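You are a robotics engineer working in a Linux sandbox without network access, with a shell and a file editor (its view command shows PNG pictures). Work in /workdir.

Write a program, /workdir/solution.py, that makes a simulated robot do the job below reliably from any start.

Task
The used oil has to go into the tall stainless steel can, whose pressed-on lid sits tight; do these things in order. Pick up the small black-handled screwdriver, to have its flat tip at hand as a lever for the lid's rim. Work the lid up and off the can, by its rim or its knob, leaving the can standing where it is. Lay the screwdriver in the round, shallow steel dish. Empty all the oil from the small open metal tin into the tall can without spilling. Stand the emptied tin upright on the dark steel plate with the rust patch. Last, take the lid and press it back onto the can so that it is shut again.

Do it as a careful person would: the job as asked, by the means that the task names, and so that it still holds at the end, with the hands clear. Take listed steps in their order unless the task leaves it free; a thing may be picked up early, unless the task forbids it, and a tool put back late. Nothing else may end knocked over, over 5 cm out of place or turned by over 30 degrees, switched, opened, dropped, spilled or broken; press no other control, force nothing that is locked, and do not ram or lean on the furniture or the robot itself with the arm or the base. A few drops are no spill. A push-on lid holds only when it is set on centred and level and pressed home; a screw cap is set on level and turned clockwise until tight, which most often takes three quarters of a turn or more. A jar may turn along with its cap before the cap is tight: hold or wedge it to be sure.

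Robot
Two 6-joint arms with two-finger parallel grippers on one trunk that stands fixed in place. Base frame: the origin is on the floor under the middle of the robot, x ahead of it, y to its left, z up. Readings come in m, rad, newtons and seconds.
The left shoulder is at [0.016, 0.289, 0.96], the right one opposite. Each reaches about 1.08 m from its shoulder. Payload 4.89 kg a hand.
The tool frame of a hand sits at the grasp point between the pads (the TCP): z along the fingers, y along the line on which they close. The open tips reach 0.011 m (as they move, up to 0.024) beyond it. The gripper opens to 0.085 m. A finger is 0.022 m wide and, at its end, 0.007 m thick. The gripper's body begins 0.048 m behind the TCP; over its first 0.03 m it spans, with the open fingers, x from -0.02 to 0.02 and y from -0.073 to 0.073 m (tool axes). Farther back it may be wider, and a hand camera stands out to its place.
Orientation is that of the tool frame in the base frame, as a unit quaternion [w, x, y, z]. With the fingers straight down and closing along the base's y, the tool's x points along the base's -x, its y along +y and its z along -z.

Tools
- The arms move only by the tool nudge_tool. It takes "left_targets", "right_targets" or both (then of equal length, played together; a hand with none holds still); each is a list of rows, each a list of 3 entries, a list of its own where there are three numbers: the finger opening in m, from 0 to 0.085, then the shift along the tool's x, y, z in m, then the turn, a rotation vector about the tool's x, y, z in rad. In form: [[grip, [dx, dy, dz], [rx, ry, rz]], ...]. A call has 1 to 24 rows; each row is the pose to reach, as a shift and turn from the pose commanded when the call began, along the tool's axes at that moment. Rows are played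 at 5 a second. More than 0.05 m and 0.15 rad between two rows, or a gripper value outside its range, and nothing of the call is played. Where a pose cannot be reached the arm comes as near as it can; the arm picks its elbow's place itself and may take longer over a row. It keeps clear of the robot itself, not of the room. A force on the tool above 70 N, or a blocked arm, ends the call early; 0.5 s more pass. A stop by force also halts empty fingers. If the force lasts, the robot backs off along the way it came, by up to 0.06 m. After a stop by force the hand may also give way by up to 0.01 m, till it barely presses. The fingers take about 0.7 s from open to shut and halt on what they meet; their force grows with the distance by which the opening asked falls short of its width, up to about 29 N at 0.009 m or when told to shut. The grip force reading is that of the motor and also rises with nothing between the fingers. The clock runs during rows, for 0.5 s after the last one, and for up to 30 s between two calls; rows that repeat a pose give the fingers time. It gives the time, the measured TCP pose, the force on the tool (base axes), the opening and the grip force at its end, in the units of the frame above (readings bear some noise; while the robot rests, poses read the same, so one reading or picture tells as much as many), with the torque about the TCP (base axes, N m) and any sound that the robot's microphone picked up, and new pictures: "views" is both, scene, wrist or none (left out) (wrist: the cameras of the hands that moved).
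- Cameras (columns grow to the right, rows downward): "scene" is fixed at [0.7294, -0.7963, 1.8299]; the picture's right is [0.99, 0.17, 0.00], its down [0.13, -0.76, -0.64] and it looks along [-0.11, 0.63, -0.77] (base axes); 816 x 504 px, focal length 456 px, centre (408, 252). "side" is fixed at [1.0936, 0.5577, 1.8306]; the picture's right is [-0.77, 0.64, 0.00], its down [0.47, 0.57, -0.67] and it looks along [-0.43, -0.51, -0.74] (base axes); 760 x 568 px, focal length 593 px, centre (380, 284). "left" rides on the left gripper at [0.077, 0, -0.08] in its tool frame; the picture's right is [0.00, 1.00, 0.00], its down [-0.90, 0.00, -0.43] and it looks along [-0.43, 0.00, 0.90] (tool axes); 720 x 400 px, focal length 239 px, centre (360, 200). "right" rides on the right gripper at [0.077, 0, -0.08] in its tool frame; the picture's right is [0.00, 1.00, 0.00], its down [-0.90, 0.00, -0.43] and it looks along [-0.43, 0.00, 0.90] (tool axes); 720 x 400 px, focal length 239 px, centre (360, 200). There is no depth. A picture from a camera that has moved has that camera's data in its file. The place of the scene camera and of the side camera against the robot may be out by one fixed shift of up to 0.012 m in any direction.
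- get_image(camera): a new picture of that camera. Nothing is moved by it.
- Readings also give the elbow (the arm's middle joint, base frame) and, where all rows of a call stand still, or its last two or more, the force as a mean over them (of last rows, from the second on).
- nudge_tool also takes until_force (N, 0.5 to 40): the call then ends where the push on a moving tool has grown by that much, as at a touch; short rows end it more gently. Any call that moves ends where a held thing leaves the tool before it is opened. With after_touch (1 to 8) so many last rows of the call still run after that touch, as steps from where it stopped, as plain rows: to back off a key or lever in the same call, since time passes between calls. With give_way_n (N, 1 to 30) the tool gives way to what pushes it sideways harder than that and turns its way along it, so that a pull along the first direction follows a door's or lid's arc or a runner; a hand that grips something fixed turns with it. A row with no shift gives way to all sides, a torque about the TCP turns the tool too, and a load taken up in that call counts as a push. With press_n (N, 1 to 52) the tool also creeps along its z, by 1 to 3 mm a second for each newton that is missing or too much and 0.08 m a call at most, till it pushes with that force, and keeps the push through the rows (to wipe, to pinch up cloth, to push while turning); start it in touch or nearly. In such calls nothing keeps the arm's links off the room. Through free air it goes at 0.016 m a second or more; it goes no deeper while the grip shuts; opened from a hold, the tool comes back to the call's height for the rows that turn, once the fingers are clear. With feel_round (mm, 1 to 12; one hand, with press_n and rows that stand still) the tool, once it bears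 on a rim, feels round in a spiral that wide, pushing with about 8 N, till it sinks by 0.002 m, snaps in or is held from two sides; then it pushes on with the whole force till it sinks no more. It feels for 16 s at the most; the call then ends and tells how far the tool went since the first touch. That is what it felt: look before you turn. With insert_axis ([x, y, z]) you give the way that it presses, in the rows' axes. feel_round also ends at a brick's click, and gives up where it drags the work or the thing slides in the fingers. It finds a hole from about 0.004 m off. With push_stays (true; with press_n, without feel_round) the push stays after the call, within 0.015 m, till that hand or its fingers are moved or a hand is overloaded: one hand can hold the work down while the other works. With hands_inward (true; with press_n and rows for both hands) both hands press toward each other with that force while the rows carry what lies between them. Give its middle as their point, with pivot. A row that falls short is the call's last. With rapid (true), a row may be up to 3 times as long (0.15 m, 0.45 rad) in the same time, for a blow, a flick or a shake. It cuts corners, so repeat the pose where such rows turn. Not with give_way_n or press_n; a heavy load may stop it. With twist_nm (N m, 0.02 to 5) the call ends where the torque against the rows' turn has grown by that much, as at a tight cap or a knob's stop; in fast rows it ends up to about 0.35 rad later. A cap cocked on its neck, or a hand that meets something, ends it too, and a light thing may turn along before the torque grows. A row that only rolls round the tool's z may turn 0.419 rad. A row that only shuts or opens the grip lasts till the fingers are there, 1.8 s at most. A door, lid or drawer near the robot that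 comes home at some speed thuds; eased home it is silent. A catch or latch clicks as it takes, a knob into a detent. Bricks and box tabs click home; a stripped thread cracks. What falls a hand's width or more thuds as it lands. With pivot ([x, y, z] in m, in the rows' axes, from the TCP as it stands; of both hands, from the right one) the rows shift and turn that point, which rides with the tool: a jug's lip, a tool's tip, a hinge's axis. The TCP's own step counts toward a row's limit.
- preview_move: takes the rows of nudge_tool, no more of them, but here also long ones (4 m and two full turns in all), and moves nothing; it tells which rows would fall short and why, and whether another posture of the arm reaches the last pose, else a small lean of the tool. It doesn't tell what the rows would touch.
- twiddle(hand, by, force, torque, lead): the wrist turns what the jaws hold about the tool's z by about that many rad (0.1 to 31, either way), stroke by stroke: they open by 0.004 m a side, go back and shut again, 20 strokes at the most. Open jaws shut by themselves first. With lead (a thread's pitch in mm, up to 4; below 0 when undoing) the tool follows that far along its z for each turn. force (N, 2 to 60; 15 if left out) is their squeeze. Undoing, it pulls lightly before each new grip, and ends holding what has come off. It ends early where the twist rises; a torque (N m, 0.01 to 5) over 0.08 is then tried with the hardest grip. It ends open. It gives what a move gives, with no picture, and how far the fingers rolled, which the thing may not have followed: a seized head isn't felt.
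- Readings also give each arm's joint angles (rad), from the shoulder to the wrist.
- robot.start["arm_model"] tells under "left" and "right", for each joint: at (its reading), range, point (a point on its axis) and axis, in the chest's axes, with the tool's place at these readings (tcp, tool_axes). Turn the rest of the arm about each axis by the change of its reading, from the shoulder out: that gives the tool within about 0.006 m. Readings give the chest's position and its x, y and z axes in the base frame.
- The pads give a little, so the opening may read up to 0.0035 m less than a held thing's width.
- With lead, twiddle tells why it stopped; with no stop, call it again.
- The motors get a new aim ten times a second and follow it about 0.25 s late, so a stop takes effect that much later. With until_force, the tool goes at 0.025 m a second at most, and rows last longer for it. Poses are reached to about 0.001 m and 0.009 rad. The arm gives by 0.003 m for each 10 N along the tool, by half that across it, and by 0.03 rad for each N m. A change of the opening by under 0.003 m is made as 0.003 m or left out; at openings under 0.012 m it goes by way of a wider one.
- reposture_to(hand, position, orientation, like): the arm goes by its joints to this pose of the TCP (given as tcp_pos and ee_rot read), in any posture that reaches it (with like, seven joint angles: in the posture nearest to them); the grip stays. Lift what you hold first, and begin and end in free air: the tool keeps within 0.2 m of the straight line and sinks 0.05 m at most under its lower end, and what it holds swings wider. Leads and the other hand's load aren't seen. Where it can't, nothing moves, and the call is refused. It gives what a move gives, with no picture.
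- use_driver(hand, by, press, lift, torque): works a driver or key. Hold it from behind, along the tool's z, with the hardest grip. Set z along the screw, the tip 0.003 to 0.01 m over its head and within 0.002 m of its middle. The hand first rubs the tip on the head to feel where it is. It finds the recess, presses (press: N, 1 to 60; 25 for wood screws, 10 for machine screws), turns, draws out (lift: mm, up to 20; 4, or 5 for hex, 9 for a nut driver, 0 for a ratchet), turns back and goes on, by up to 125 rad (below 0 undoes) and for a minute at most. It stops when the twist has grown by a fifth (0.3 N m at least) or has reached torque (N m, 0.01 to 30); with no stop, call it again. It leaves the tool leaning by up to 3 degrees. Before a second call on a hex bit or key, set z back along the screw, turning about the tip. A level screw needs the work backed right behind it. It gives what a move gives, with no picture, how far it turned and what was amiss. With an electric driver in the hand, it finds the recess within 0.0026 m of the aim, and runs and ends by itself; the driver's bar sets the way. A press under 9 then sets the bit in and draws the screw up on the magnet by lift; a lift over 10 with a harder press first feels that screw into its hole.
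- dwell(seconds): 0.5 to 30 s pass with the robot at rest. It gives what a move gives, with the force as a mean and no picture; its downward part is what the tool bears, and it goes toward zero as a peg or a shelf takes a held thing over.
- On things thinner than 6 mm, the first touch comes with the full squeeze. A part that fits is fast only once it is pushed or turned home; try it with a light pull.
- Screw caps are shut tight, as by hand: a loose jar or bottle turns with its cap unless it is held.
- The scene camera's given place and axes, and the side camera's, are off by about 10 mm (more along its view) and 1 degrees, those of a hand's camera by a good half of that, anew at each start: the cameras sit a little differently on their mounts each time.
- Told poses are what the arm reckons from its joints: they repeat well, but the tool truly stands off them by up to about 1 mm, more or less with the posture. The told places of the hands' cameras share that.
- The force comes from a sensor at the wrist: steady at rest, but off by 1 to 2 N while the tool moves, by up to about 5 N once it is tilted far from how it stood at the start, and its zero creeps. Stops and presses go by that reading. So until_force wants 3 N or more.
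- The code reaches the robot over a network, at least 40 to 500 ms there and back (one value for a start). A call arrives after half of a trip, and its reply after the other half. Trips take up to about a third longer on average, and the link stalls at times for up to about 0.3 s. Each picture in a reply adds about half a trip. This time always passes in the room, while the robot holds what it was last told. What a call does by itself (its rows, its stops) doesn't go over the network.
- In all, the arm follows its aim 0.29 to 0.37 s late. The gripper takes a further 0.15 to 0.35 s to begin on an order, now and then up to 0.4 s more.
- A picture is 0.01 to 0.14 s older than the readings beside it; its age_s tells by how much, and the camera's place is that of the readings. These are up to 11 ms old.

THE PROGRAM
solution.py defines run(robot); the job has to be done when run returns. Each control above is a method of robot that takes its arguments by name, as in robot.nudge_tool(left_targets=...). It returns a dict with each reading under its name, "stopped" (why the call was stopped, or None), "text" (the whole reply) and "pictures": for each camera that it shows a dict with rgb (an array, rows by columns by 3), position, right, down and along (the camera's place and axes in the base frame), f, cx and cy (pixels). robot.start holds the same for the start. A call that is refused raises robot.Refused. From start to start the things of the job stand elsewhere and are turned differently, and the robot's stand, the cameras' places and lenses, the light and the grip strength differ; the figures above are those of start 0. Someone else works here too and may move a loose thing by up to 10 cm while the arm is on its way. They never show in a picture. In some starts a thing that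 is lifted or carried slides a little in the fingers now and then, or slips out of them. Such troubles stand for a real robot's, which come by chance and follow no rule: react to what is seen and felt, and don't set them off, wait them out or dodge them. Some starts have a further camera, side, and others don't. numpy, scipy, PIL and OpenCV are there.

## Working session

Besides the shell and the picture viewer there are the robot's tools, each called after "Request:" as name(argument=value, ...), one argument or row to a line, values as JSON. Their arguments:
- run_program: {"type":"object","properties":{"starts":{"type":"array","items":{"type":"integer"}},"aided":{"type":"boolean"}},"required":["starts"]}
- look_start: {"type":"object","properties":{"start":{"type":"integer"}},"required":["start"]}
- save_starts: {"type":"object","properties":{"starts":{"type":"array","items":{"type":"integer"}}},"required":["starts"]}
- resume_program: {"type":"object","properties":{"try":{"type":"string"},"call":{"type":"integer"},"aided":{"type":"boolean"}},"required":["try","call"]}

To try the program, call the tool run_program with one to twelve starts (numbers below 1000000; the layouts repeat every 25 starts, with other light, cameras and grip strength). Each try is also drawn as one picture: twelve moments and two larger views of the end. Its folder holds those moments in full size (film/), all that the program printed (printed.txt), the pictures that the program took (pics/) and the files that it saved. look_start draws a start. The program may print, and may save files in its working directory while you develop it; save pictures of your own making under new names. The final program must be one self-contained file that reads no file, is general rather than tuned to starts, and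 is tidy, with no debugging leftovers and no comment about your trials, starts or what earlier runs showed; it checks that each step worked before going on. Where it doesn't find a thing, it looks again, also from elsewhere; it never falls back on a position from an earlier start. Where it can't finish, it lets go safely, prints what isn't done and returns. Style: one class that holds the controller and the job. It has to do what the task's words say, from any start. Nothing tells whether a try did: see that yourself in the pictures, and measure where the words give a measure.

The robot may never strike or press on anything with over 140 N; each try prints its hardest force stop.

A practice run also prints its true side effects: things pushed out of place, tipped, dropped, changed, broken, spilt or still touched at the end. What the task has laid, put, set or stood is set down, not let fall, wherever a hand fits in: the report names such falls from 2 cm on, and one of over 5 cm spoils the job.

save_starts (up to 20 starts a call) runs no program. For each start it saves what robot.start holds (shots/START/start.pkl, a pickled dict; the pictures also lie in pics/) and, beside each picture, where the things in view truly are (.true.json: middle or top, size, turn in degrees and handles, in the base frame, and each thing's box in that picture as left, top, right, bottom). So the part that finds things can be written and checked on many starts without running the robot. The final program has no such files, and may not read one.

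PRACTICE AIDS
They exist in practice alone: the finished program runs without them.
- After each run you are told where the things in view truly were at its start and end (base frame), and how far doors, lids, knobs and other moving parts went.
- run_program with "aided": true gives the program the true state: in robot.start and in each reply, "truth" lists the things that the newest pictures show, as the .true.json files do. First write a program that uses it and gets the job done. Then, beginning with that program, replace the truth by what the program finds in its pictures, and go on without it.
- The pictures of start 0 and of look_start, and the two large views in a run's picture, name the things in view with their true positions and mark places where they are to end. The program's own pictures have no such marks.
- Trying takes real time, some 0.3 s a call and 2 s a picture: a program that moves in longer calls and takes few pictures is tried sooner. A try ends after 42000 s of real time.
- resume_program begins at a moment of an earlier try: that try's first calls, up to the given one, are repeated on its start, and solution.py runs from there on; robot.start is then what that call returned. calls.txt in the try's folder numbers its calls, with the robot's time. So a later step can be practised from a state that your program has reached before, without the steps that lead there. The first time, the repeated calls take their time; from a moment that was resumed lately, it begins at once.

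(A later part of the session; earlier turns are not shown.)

Request:
run_program(
  starts=[7,14,3,2,15,16,17,18,19,20,21,23],
  aided=true,
)

```text
start 7: the program ran to its end; ended at 320 s after 154 calls; force stops 0; side effects: none; picture: runs/035_start7/film.png
truly, at the start (base frame, m): small screwdriver middle [0.68, -0.138, 0.886], turned 20.0 degrees; stainless rag can middle [0.743, -0.019, 0.971], turned -138.0 degrees; steel parts dish middle [0.702, -0.391, 0.901], turned 45.0 degrees; open oil tin middle [0.758, 0.187, 0.901], turned -89.0 degrees; rusty steel plate middle [0.711, 0.383, 0.885], turned 172.0 degrees; rag can lid middle [0.743, -0.019, 1.064], turned -138.0 degrees
truly, at the end (base frame, m): small screwdriver middle [0.702, -0.391, 0.9], turned 2.0 degrees; stainless rag can middle [0.745, -0.024, 0.971], turned -138.0 degrees; steel parts dish middle [0.702, -0.391, 0.901], turned 45.0 degrees; open oil tin middle [0.708, 0.384, 0.911], turned -74.0 degrees; rusty steel plate middle [0.711, 0.383, 0.885], turned 172.0 degrees; rag can lid middle [0.745, -0.024, 1.064], turned -159.0 degrees; aluminium workpiece middle [0.58, -0.765, 1.023], turned -90.0 degrees; vice jaw middle [0.568, -0.763, 0.955], slid to -0.0004 (shut -0.036, open 0.07); vice handle middle [0.474, -0.762, 0.933], turned to -39.4 degrees (shut 0.0, open 360.0)
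truly, parts that move: vice jaw slides from -36 (shut) to 70 (open) mm: -0.4 at the start, -0.4 to -0.4 on the way, -0.4 at the end; vice handle turns from 0 (shut) to 360 (open) degrees: -39.4 at the start, -39.4 to -39.4 on the way, -39.4 at the end; vice tommy bar slides from 0 (shut) to 132 (open) mm: -0 at the start, -0 to -0 on the way, -0 at the end
The job is done.

start 14: the program ran to its end; ended at 320 s after 151 calls; force stops 0; side effects: none; picture: runs/035_start14/film.png
truly, at the start (base frame, m): small screwdriver middle [0.719, -0.207, 0.886], turned 97.0 degrees; stainless rag can middle [0.884, 0.038, 0.971], turned 175.0 degrees; steel parts dish middle [0.757, -0.433, 0.901], turned 139.0 degrees; open oil tin middle [0.72, 0.074, 0.901], turned 96.0 degrees; rusty steel plate middle [0.811, 0.405, 0.885], turned -41.0 degrees; rag can lid middle [0.884, 0.038, 1.064], turned 175.0 degrees
truly, at the end (base frame, m): small screwdriver middle [0.757, -0.433, 0.9], turned -1.0 degrees; stainless rag can middle [0.888, 0.035, 0.971], turned 177.0 degrees; steel parts dish middle [0.757, -0.433, 0.901], turned 139.0 degrees; open oil tin middle [0.811, 0.405, 0.911], turned 123.0 degrees; rusty steel plate middle [0.811, 0.405, 0.885], turned -41.0 degrees; rag can lid middle [0.888, 0.035, 1.064], turned 175.0 degrees
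truly, parts that move: vice jaw slides from -36 (shut) to 70 (open) mm: -0.4 at the start, -0.4 to -0.4 on the way, -0.4 at the end
The job is done.

start 3: the program ran to its end; ended at 151 s after 92 calls; force stops 0; side effects: small driver was dragged, not carried; picture: runs/035_start3/film.png
truly, at the start (base frame, m): small screwdriver middle [0.61, -0.34, 0.886], turned 40.0 degrees; stainless rag can middle [0.71, 0.01, 0.971], turned -106.0 degrees; steel parts dish middle [0.621, -0.497, 0.901], turned -121.0 degrees; open oil tin middle [0.621, 0.227, 0.901], turned 53.0 degrees; rusty steel plate middle [0.683, 0.39, 0.885], turned 27.0 degrees; rag can lid middle [0.71, 0.01, 1.064], turned -106.0 degrees
truly, at the end (base frame, m): small screwdriver middle [0.685, -0.408, 0.887], turned 33.0 degrees; stainless rag can middle [0.71, 0.01, 0.971], turned -106.0 degrees; steel parts dish middle [0.621, -0.497, 0.901], turned -121.0 degrees; open oil tin middle [0.621, 0.227, 0.901], turned 53.0 degrees; rusty steel plate middle [0.683, 0.39, 0.885], turned 27.0 degrees; rag can lid middle [0.71, 0.01, 1.064], turned -106.0 degrees; aluminium workpiece middle [0.53, -0.765, 1.023], turned -90.0 degrees; vice jaw middle [0.518, -0.763, 0.955], slid to -0.0004 (shut -0.036, open 0.07)
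truly, parts that move: vice jaw slides from -36 (shut) to 70 (open) mm: -0.4 at the start, -0.4 to -0.4 on the way, -0.4 at the end; lamp lower arm turns from -10 (shut) to 14 (open) degrees: -0 at the start, -0 to -0 on the way, -0 at the end; vice tommy bar slides from 0 (shut) to 132 (open) mm: -0 at the start, -0 to -0 on the way, -0 at the end; vice handle turns from 0 (shut) to 360 (open) degrees: -39.4 at the start, -39.4 to -39.4 on the way, -39.4 at the end
Trouble with picking up the screwdriver: the fingers missed the screwdriver.
Trouble with picking up the screwdriver: the screwdriver is not to be seen.
Trouble with picking up the screwdriver: there is no safe way to take the screwdriver.
Trouble with picking up the screwdriver: there is no safe way to take the screwdriver.
Trouble with picking up the screwdriver: there is no safe way to take the screwdriver.
Not done: picking up the screwdriver, taking the lid off, laying the screwdriver in the dish, pouring the oil, standing the tin on the plate, shutting the can.

start 2: the program ran to its end; ended at 308 s after 149 calls; force stops 0; side effects: none; picture: runs/035_start2/film.png
truly, at the start (base frame, m): small screwdriver middle [0.764, -0.205, 0.886], turned 144.0 degrees; stainless rag can middle [0.804, 0.1, 0.971], turned -8.0 degrees; steel parts dish middle [0.749, -0.534, 0.901], turned -166.0 degrees; open oil tin middle [0.727, 0.278, 0.901], turned -26.0 degrees; rusty steel plate middle [0.817, 0.539, 0.885], turned 74.0 degrees; rag can lid middle [0.804, 0.1, 1.064], turned -8.0 degrees
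truly, at the end (base frame, m): small screwdriver middle [0.749, -0.534, 0.9], turned -9.0 degrees; stainless rag can middle [0.808, 0.096, 0.971], turned -6.0 degrees; steel parts dish middle [0.749, -0.534, 0.901], turned -166.0 degrees; open oil tin middle [0.817, 0.54, 0.911], turned -5.0 degrees; rusty steel plate middle [0.817, 0.539, 0.885], turned 74.0 degrees; rag can lid middle [0.808, 0.096, 1.064], turned -6.0 degrees; aluminium workpiece middle [0.58, -0.765, 1.023], turned -90.0 degrees; vice jaw middle [0.568, -0.763, 0.955], slid to -0.0004 (shut -0.036, open 0.07); vice handle middle [0.474, -0.762, 0.933], turned to -39.4 degrees (shut 0.0, open 360.0)
truly, parts that move: vice jaw slides from -36 (shut) to 70 (open) mm: -0.4 at the start, -0.4 to -0.4 on the way, -0.4 at the end; vice handle turns from 0 (shut) to 360 (open) degrees: -39.4 at the start, -39.4 to -39.4 on the way, -39.4 at the end; vice tommy bar slides from 0 (shut) to 132 (open) mm: -0 at the start, -0 to -0 on the way, -0 at the end
The job is done.

start 15: the program ran to its end; ended at 317 s after 155 calls; force stops 0; side effects: none; picture: runs/035_start15/film.png
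truly, at the start (base frame, m): small screwdriver middle [0.741, -0.317, 0.886], turned -142.0 degrees; stainless rag can middle [0.779, -0.039, 0.971], turned 138.0 degrees; steel parts dish middle [0.725, -0.534, 0.901], turned 114.0 degrees; open oil tin middle [0.647, 0.178, 0.901], turned 96.0 degrees; rusty steel plate middle [0.768, 0.328, 0.885], turned 22.0 degrees; rag can lid middle [0.779, -0.039, 1.064], turned 138.0 degrees
truly, at the end (base frame, m): small screwdriver middle [0.725, -0.534, 0.9], turned -10.0 degrees; stainless rag can middle [0.782, -0.044, 0.971], turned 136.0 degrees; steel parts dish middle [0.725, -0.534, 0.901], turned 114.0 degrees; open oil tin middle [0.767, 0.328, 0.911], turned 107.0 degrees; rusty steel plate middle [0.768, 0.328, 0.885], turned 22.0 degrees; rag can lid middle [0.782, -0.044, 1.064], turned 135.0 degrees
truly, parts that move: vice jaw slides from -36 (shut) to 70 (open) mm: -0.4 at the start, -0.4 to -0.4 on the way, -0.4 at the end; vice tommy bar slides from 0 (shut) to 132 (open) mm: -0 at the start, -0 to -0 on the way, -0 at the end; vice handle turns from 0 (shut) to 360 (open) degrees: -39.4 at the start, -39.4 to -39.4 on the way, -39.4 at the end
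The job is done.

start 16: the program ran to its end; ended at 328 s after 164 calls; force stops 0; side effects: none; picture: runs/035_start16/film.png
truly, at the start (base frame, m): small screwdriver middle [0.684, -0.093, 0.886], turned 41.0 degrees; stainless rag can middle [0.72, 0.07, 0.971], turned 97.0 degrees; steel parts dish middle [0.728, -0.388, 0.901], turned -32.0 degrees; open oil tin middle [0.587, 0.318, 0.901], turned 152.0 degrees; rusty steel plate middle [0.609, 0.523, 0.885], turned 51.0 degrees; rag can lid middle [0.72, 0.07, 1.064], turned 97.0 degrees
truly, at the end (base frame, m): small screwdriver middle [0.727, -0.387, 0.901], turned 3.0 degrees; stainless rag can middle [0.722, 0.067, 0.971], turned 98.0 degrees; steel parts dish middle [0.728, -0.388, 0.901], turned -32.0 degrees; open oil tin middle [0.608, 0.523, 0.911], turned 173.0 degrees; rusty steel plate middle [0.609, 0.523, 0.885], turned 51.0 degrees; rag can lid middle [0.722, 0.067, 1.064], turned 98.0 degrees; aluminium workpiece middle [0.53, -0.765, 1.023], turned -90.0 degrees; vice jaw middle [0.518, -0.762, 0.955], slid to -0.0004 (shut -0.036, open 0.07)
truly, parts that move: lamp lower arm turns from -10 (shut) to 14 (open) degrees: -0 at the start, -0 to -0 on the way, -0 at the end; vice jaw slides from -36 (shut) to 70 (open) mm: -0.4 at the start, -0.4 to -0.4 on the way, -0.4 at the end
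Trouble with picking up the screwdriver: the fingers missed the screwdriver.
The job is done.

start 17: the program ran to its end; ended at 365 s after 156 calls; force stops 0; side effects: none; picture: runs/035_start17/film.png
truly, at the start (base frame, m): small screwdriver middle [0.718, -0.194, 0.886], turned -36.0 degrees; stainless rag can middle [0.768, -0.029, 0.971], turned -2.0 degrees; steel parts dish middle [0.718, -0.378, 0.901], turned -38.0 degrees; open oil tin middle [0.593, 0.006, 0.901], turned 120.0 degrees; rusty steel plate middle [0.672, 0.283, 0.885], turned -121.0 degrees; rag can lid middle [0.768, -0.029, 1.064], turned -2.0 degrees
truly, at the end (base frame, m): small screwdriver middle [0.717, -0.379, 0.9], turned 4.0 degrees; stainless rag can middle [0.77, -0.032, 0.971], turned -1.0 degrees; steel parts dish middle [0.718, -0.378, 0.901], turned -38.0 degrees; open oil tin middle [0.67, 0.285, 0.911], turned 147.0 degrees; rusty steel plate middle [0.672, 0.283, 0.885], turned -121.0 degrees; rag can lid middle [0.77, -0.032, 1.064], turned -1.0 degrees; aluminium workpiece middle [0.53, -0.765, 1.023], turned -90.0 degrees; vice jaw middle [0.518, -0.763, 0.955], slid to -0.0004 (shut -0.036, open 0.07)
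truly, parts that move: vice jaw slides from -36 (shut) to 70 (open) mm: -0.4 at the start, -0.4 to -0.4 on the way, -0.4 at the end; lamp lower arm turns from -10 (shut) to 14 (open) degrees: -0 at the start, -0 to -0 on the way, -0 at the end
The job is done.

start 18: the program ran to its end; ended at 373 s after 169 calls; force stops 0; side effects: none; picture: runs/035_start18/film.png
truly, at the start (base frame, m): small screwdriver middle [0.727, -0.24, 0.886], turned -60.0 degrees; stainless rag can middle [0.759, 0.044, 0.971], turned -136.0 degrees; steel parts dish middle [0.693, -0.472, 0.901], turned 91.0 degrees; open oil tin middle [0.612, 0.069, 0.901], turned -157.0 degrees; rusty steel plate middle [0.701, 0.337, 0.885], turned 8.0 degrees; rag can lid middle [0.759, 0.044, 1.064], turned -136.0 degrees
truly, at the end (base frame, m): small screwdriver middle [0.693, -0.472, 0.9], turned -5.0 degrees; stainless rag can middle [0.761, 0.041, 0.971], turned -136.0 degrees; steel parts dish middle [0.693, -0.472, 0.901], turned 91.0 degrees; open oil tin middle [0.702, 0.336, 0.911], turned -131.0 degrees; rusty steel plate middle [0.701, 0.337, 0.885], turned 8.0 degrees; rag can lid middle [0.761, 0.041, 1.064], turned -135.0 degrees; aluminium workpiece middle [0.53, -0.815, 1.023], turned -90.0 degrees
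truly, parts that move: vice jaw slides from -36 (shut) to 70 (open) mm: -0.4 at the start, -0.4 to -0.4 on the way, -0.4 at the end
Trouble with picking up the screwdriver: the fingers missed the screwdriver.
The job is done.

start 19: the program ran to its end; ended at 229 s after 128 calls; force stops 0; side effects: none; picture: runs/035_start19/film.png
truly, at the start (base frame, m): small screwdriver middle [0.701, -0.125, 0.886], turned -35.0 degrees; stainless rag can middle [0.751, 0.034, 0.971], turned 83.0 degrees; steel parts dish middle [0.776, -0.362, 0.901], turned 78.0 degrees; open oil tin middle [0.817, 0.271, 0.901], turned -15.0 degrees; rusty steel plate middle [0.731, 0.574, 0.885], turned 77.0 degrees; rag can lid middle [0.751, 0.034, 1.064], turned 83.0 degrees
truly, at the end (base frame, m): small screwdriver middle [0.762, -0.401, 0.901], turned 165.0 degrees; stainless rag can middle [0.753, 0.032, 0.971], turned 84.0 degrees; steel parts dish middle [0.776, -0.362, 0.901], turned 78.0 degrees; open oil tin middle [0.817, 0.271, 0.901], turned -15.0 degrees; rusty steel plate middle [0.731, 0.574, 0.885], turned 77.0 degrees; rag can lid middle [0.68, 0.2, 0.902], turned 91.0 degrees; aluminium workpiece middle [0.58, -0.715, 1.023], turned -90.0 degrees; vice jaw middle [0.568, -0.713, 0.955], slid to -0.0004 (shut -0.036, open 0.07); vice handle middle [0.474, -0.712, 0.933], turned to -39.4 degrees (shut 0.0, open 360.0); vice tommy bar middle [0.471, -0.67, 0.882], slid to -0.0 (shut 0.0, open 0.132)
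truly, parts that move: vice jaw slides from -36 (shut) to 70 (open) mm: -0.4 at the start, -0.4 to -0.4 on the way, -0.4 at the end; vice handle turns from 0 (shut) to 360 (open) degrees: -39.4 at the start, -39.4 to -39.4 on the way, -39.4 at the end; vice tommy bar slides from 0 (shut) to 132 (open) mm: -0 at the start, -0 to -0 on the way, -0 at the end; lamp lower arm turns from -10 (shut) to 14 (open) degrees: -0 at the start, -0 to -0 on the way, -0 at the end
Trouble with laying the screwdriver in the dish: the screwdriver slipped out of the right hand.
Trouble with laying the screwdriver in the dish: the screwdriver is not to be seen.
Trouble with laying the screwdriver in the dish: there is no safe way to take the screwdriver.
Trouble with laying the screwdriver in the dish: there is no safe way to take the screwdriver.
Trouble with laying the screwdriver in the dish: there is no safe way to take the screwdriver.
Not done: laying the screwdriver in the dish, pouring the oil, standing the tin on the plate, shutting the can.

start 20: the program ran to its end; ended at 165 s after 87 calls; force stops 0; side effects: none; picture: runs/035_start20/film.png
truly, at the start (base frame, m): small screwdriver middle [0.701, -0.106, 0.886], turned -29.0 degrees; stainless rag can middle [0.775, 0.071, 0.971], turned 65.0 degrees; steel parts dish middle [0.773, -0.248, 0.901], turned -26.0 degrees; open oil tin middle [0.748, 0.211, 0.901], turned 70.0 degrees; rusty steel plate middle [0.783, 0.361, 0.885], turned 84.0 degrees; rag can lid middle [0.775, 0.071, 1.064], turned 65.0 degrees
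truly, at the end (base frame, m): small screwdriver middle [0.74, -0.035, 0.887], turned -162.0 degrees; stainless rag can middle [0.784, 0.061, 0.971], turned 63.0 degrees; steel parts dish middle [0.773, -0.248, 0.901], turned -26.0 degrees; open oil tin middle [0.748, 0.211, 0.901], turned 70.0 degrees; rusty steel plate middle [0.783, 0.361, 0.885], turned 84.0 degrees; rag can lid middle [0.784, 0.061, 1.064], turned 63.0 degrees; aluminium workpiece middle [0.58, -0.715, 1.023], turned -90.0 degrees; vice jaw middle [0.568, -0.713, 0.955], slid to -0.0004 (shut -0.036, open 0.07); vice handle middle [0.474, -0.712, 0.933], turned to -39.4 degrees (shut 0.0, open 360.0); vice tommy bar middle [0.471, -0.67, 0.882], slid to -0.0 (shut 0.0, open 0.132)
truly, parts that move: vice jaw slides from -36 (shut) to 70 (open) mm: -0.4 at the start, -0.4 to -0.4 on the way, -0.4 at the end; vice handle turns from 0 (shut) to 360 (open) degrees: -39.4 at the start, -39.4 to -39.4 on the way, -39.4 at the end; vice tommy bar slides from 0 (shut) to 132 (open) mm: -0 at the start, -0 to -0 on the way, -0 at the end
Trouble with taking the lid off: the screwdriver slipped out of the right hand.
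Trouble with taking the lid off: there is no safe way to take the screwdriver.
Trouble with taking the lid off: there is no safe way to take the screwdriver.
Trouble with taking the lid off: there is no safe way to take the screwdriver.
Trouble with taking the lid off: there is no safe way to take the screwdriver.
Not done: taking the lid off, laying the screwdriver in the dish, pouring the oil, standing the tin on the plate, shutting the can.

start 21: the program ran to its end; ended at 290 s after 135 calls; force stops 0; side effects: none; picture: runs/035_start21/film.png
truly, at the start (base frame, m): small screwdriver middle [0.73, -0.107, 0.886], turned 168.0 degrees; stainless rag can middle [0.81, 0.115, 0.971], turned 100.0 degrees; steel parts dish middle [0.817, -0.452, 0.901], turned 104.0 degrees; open oil tin middle [0.715, 0.241, 0.901], turned -66.0 degrees; rusty steel plate middle [0.843, 0.368, 0.885], turned -71.0 degrees; rag can lid middle [0.81, 0.115, 1.064], turned 100.0 degrees
truly, at the end (base frame, m): small screwdriver middle [0.807, -0.436, 0.9], turned 129.0 degrees; stainless rag can middle [0.814, 0.114, 0.971], turned 104.0 degrees; steel parts dish middle [0.817, -0.452, 0.901], turned 104.0 degrees; open oil tin middle [0.715, 0.241, 0.901], turned -66.0 degrees; rusty steel plate middle [0.843, 0.368, 0.885], turned -71.0 degrees; rag can lid middle [0.838, -0.199, 0.902], turned 111.0 degrees; aluminium workpiece middle [0.63, -0.715, 1.023], turned -90.0 degrees; vice handle middle [0.524, -0.713, 0.933], turned to -39.4 degrees (shut 0.0, open 360.0); vice jaw middle [0.618, -0.713, 0.955], slid to -0.0004 (shut -0.036, open 0.07); vice tommy bar middle [0.521, -0.67, 0.882], slid to -0.0 (shut 0.0, open 0.132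)
truly, parts that move: vice jaw slides from -36 (shut) to 70 (open) mm: -0.4 at the start, -0.4 to -0.4 on the way, -0.4 at the end; vice handle turns from 0 (shut) to 360 (open) degrees: -39.4 at the start, -39.4 to -39.4 on the way, -39.4 at the end; vice tommy bar slides from 0 (shut) to 132 (open) mm: -0 at the start, -0 to -0 on the way, -0 at the end; lamp lower arm turns from -10 (shut) to 14 (open) degrees: -0 at the start, -0 to -0 on the way, -0 at the end
Trouble with laying the screwdriver in the dish: the screwdriver slipped out of the right hand.
Trouble with laying the screwdriver in the dish: the fingers met something on the way to the screwdriver.
Trouble with laying the screwdriver in the dish: the fingers met something on the way to the screwdriver.
Trouble with laying the screwdriver in the dish: the fingers met something on the way to the screwdriver.
Trouble with laying the screwdriver in the dish: the fingers met something on the way to the screwdriver.
Not done: laying the screwdriver in the dish, pouring the oil, standing the tin on the plate, shutting the can.

start 23: the program ran to its end; ended at 356 s after 168 calls; force stops 0; side effects: none; picture: runs/035_start23/film.png
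truly, at the start (base frame, m): small screwdriver middle [0.634, -0.241, 0.886], turned -31.0 degrees; stainless rag can middle [0.791, -0.005, 0.971], turned 83.0 degrees; steel parts dish middle [0.808, -0.503, 0.901], turned 132.0 degrees; open oil tin middle [0.642, 0.067, 0.901], turned -153.0 degrees; rusty steel plate middle [0.739, 0.32, 0.885], turned -160.0 degrees; rag can lid middle [0.791, -0.005, 1.064], turned 83.0 degrees
truly, at the end (base frame, m): small screwdriver middle [0.805, -0.504, 0.9], turned -7.0 degrees; stainless rag can middle [0.797, -0.007, 0.971], turned 85.0 degrees; steel parts dish middle [0.808, -0.503, 0.901], turned 132.0 degrees; open oil tin middle [0.738, 0.32, 0.911], turned -130.0 degrees; rusty steel plate middle [0.739, 0.32, 0.885], turned -160.0 degrees; rag can lid middle [0.797, -0.007, 1.064], turned 84.0 degrees; aluminium workpiece middle [0.58, -0.765, 1.023], turned -90.0 degrees; vice jaw middle [0.568, -0.763, 0.955], slid to -0.0004 (shut -0.036, open 0.07); vice handle middle [0.474, -0.762, 0.933], turned to -39.4 degrees (shut 0.0, open 360.0)
truly, parts that move: vice jaw slides from -36 (shut) to 70 (open) mm: -0.4 at the start, -0.4 to -0.4 on the way, -0.4 at the end; vice handle turns from 0 (shut) to 360 (open) degrees: -39.4 at the start, -39.4 to -39.4 on the way, -39.4 at the end
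The job is done.
```

```bash
cd /workdir; cat > lv.sh <<'E'
for d in $@; do echo -n "${d##*start}: "; grep -E "lever |heard" $d/log.txt | grep -v '>>>' | awk '{$1="";printf "%s |",$0} END{print ""}' | sed "s/\['heard: //g; s/'\]//g; s/lever //g"; done
E
bash lv.sh runs/035*; for n in 3 16 18 19 20 21; do echo "== $n"; grep -E "see|>>>|let go|took|ERR|STOP|heard|pre" runs/035_start$n/log.txt | sed -n '5,$p' | grep -B6 -A7 -m1 '>>>' | cut -c1-150; done
```

```text
14:  120 1.0414 1 | pop | snap |
15:  120 1.0414 1 | pop | snap |
16:  120 1.0414 1 | pop | snap |
17:  120 1.0406 1 | pop | snap |
18:  120 1.041 1 | pop | snap |
19:  120 1.0409 1 | pop | thud |
2:  120 1.0417 1 | pop | snap |
20:  120 1.0417 1 | pop | snap | 120 1.0417 2 | 120 1.0417 3 |
21:  120 1.0421 1 | pop | thud |
23:  120 1.0409 1 | pop | snap | 120 1.0409 2 | pop | snap | 120 1.0409 3 | pop | snap |
3: 
7:  120 1.041 1 | pop | snap |
== 3
26.2 see 9 screwdriver [ 0.5975 -0.3501  0.88  ] 39.0 score 0.55 err [0.1 0.5] -1
48.1 see 10 screwdriver [ 0.5974 -0.3499  0.88  ] 40.0 score 0.59 err [0.1 0.7] 0
50.5 pre
51.6 see 11 screwdriver [ 0.5999 -0.3484  0.88  ] -5.0 score 0.00 err [-71.2  68.6] -38
>>> Trouble with picking up the screwdriver: the fingers missed the screwdriver.
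71.2 see 12 screwdriver [ 0.6733 -0.416   0.88  ] 32.0 score 0.11 err [2.1 1. ] -1
75.4 see 13 screwdriver [ 0.6718 -0.417   0.88  ] 212.0 score 0.35 err [ 0.6 -0.1] 179
86.4 see 14 screwdriver [ 0.6663 -0.4503  0.88  ] 317.0 score 0.07 err [ -4.9 -33.3] -76
90.7 see 15 screwdriver [ 0.6648 -0.441   0.88  ] 301.0 score 0.02 err [ -6.4 -24.1] -92
95.0 see 16 screwdriver [ 0.6903 -0.5128  0.88  ] 95.0 score 0.22 err [ 19.2 -95.8] 62
99.7 see 17 screwdriver [ 0.6708 -0.4187  0.88  ] 33.0 score 0.17 err [-0.3 -1.8] 0
>>> Trouble with picking up the screwdriver: the screwdriver is not to be seen.
== 16
25.7 see 9 screwdriver [ 0.6719 -0.1034  0.88  ] 40.0 score 0.56 err [0.4 0.5] -1
47.1 see 10 screwdriver [ 0.6718 -0.1032  0.88  ] 41.0 score 0.55 err [0.3 0.7] 0
49.1 pre
50.1 see 11 screwdriver [ 0.6742 -0.1016  0.88  ] -5.0 score 0.00 err [ 73.7 -44.7] -51
>>> Trouble with picking up the screwdriver: the fingers missed the screwdriver.
70.7 see 12 screwdriver [ 0.6007 -0.0564  0.88  ] 47.0 score 0.56 err [0.1 0.5] 1
76.1 see 13 screwdriver [ 0.6021 -0.0556  0.88  ] 46.0 score 0.57 err [1.6 1.3] 0
78.2 pre
79.3 see 14 screwdriver [ 0.6018 -0.0562  0.88  ] 45.0 score 0.09 err [1.3 0.7] -1
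84.5 took screwdriver [ 0.6086 -0.0496  0.905 ] 0.0127 F0 0.5
95.6 see 15 lid [0.7199 0.071  1.042 ] 0.0 score 0.43 err [-0.1  1. ] 
108.7     ['heard: pop']
== 18
32.0 see 9 screwdriver [ 0.7204 -0.2253  0.88  ] 299.0 score 0.56 err [1.7 0.4] -1
56.7 see 10 screwdriver [ 0.7197 -0.2263  0.88  ] 298.0 score 0.47 err [ 1.  -0.6] -2
59.8 pre
61.1 see 11 screwdriver [ 0.6945 -0.2088  0.88  ] 77.0 score 0.00 err [ 65.5 -14.2] 138
>>> Trouble with picking up the screwdriver: the fingers missed the screwdriver.
84.5 see 12 screwdriver [ 0.7885 -0.1913  0.88  ] 269.0 score 0.04 err [159.5   3.3] -30
89.4 see 13 screwdriver [ 0.6301 -0.1945  0.88  ] 298.0 score 0.65 err [1.1 0. ] -1
95.0 see 14 screwdriver [ 0.6302 -0.1948  0.88  ] 297.0 score 0.47 err [ 1.2 -0.3] -2
97.4 pre
98.7 see 15 screwdriver [ 0.63   -0.2064  0.88  ] -5.0 score 0.00 err [  1.  -11.8] 56
104.9 took screwdriver [ 0.6341 -0.2024  0.9048] 0.013 F0 0.4
120.6 see 16 lid [0.7597 0.0431 1.042 ] 0.0 score 0.43 err [ 0.7 -0.9] 
== 19
122.3 took lid [0.7462 0.0359 1.0941] 0.0228 F0 -2.8
138.0 let go lid [0.68 0.2  0.88] dz -0.9 [-1.1  3.5 -2.3]
149.7 see 15 dish [ 0.7758 -0.3621  0.88  ] 0.0 score 0.49 err [-0.2 -0.1] 
149.7     ['heard: thud']
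149.7     STOP stopped in row 6 (right hand): the held thing left the tool; the commanded pose is now the measured one
151.9   ERR the screwdriver slipped out of the right hand {'right': (array([ 0.768, -0.363,  0.968]), array([ 0.772, -0.363,  1.17 ]), array([-0.12,  
>>> Trouble with laying the screwdriver in the dish: the screwdriver slipped out of the right hand.
160.6 see 16 screwdriver [ 0.7764 -0.4071  0.88  ] 164.0 score 0.09 err [-1.5 -1.8] -1
165.1 see 17 screwdriver [ 0.7771 -0.4082  0.88  ] 167.0 score 0.21 err [-0.8 -3. ] 2
169.6 see 18 screwdriver [ 0.6257 -0.5414  0.88  ] -4.0 score 0.16 err [-152.2 -136.2] -169
174.8 see 19 screwdriver [ 0.7783 -0.4056  0.88  ] 169.0 score 0.23 err [ 0.4 -0.3] 4
>>> Trouble with laying the screwdriver in the dish: the screwdriver is not to be seen.
208.4 see 29 screwdriver [ 0.778  -0.4333  0.88  ] 174.0 score 0.11 err [  0.1 -28. ] 9
>>> Trouble with laying the screwdriver in the dish: there is no safe way to take the screwdriver.
== 20
66.8 took screwdriver [ 0.6949 -0.1031  0.9049] 0.0128 F0 0.6
83.0 see 12 lid [0.7753 0.0709 1.042 ] 0.0 score 0.43 err [ 0.3 -0.1] 
98.8     ['heard: pop']
100.1     ['heard: snap']
129.8     STOP stopped in row 2 (right hand): the held thing left the tool; the commanded pose is now the measured one
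130.8   ERR the screwdriver slipped out of the right hand {'right': (array([ 0.812, -0.026,  1.053]), array([ 0.812, -0.026,  1.053]), array([ 0.25,  
>>> Trouble with taking the lid off: the screwdriver slipped out of the right hand.
148.7 see 13 screwdriver [ 0.756  -0.0304  0.88  ] 197.0 score 0.49 err [ 0.3 -0.5] -1
>>> Trouble with taking the lid off: there is no safe way to take the screwdriver.
>>> Trouble with taking the lid off: there is no safe way to take the screwdriver.
>>> Trouble with taking the lid off: there is no safe way to take the screwdriver.
>>> Trouble with taking the lid off: there is no safe way to take the screwdriver.
>>> Not done: taking the lid off, laying the screwdriver in the dish, pouring the oil, standing the tin on the plate, shutting the can.
== 21
125.5 took lid [0.8077 0.1174 1.094 ] 0.0228 F0 -0.5
143.8 let go lid [ 0.84 -0.2   0.88] dz -1.2 [-1.5 -0.4  0.6]
158.7 see 15 dish [ 0.8189 -0.4521  0.88  ] 0.0 score 0.50 err [ 1.9 -0.1] 
158.7     ['heard: thud']
158.7     STOP stopped in row 4 (right hand): the held thing left the tool; the commanded pose is now the measured one
160.9   ERR the screwdriver slipped out of the right hand {'right': (array([ 0.811, -0.452,  0.968]), array([ 0.821, -0.454,  1.155]), array([-0.24,  
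>>> Trouble with laying the screwdriver in the dish: the screwdriver slipped out of the right hand.
170.7 see 16 screwdriver [ 0.8153 -0.4324  0.88  ] 116.0 score 0.55 err [3.1 4.9] -4
180.9 see 17 screwdriver [ 0.6863 -0.5444  0.88  ] -3.0 score 0.14 err [-125.9 -107.1] -123
186.0 see 18 screwdriver [ 0.8081 -0.4306  0.88  ] 120.0 score 0.63 err [-4.1  6.7] 0
190.2 pre
191.6 see 19 screwdriver [ 0.8244 -0.4391  0.88  ] 127.0 score 0.00 err [12.1 -1.8] 7
>>> Trouble with laying the screwdriver in the dish: the fingers met something on the way to the screwdriver.
213.1 see 20 screwdriver [ 0.8139 -0.445   0.88  ] 128.0 score 0.30 err [-3.5  3.8] -1
```

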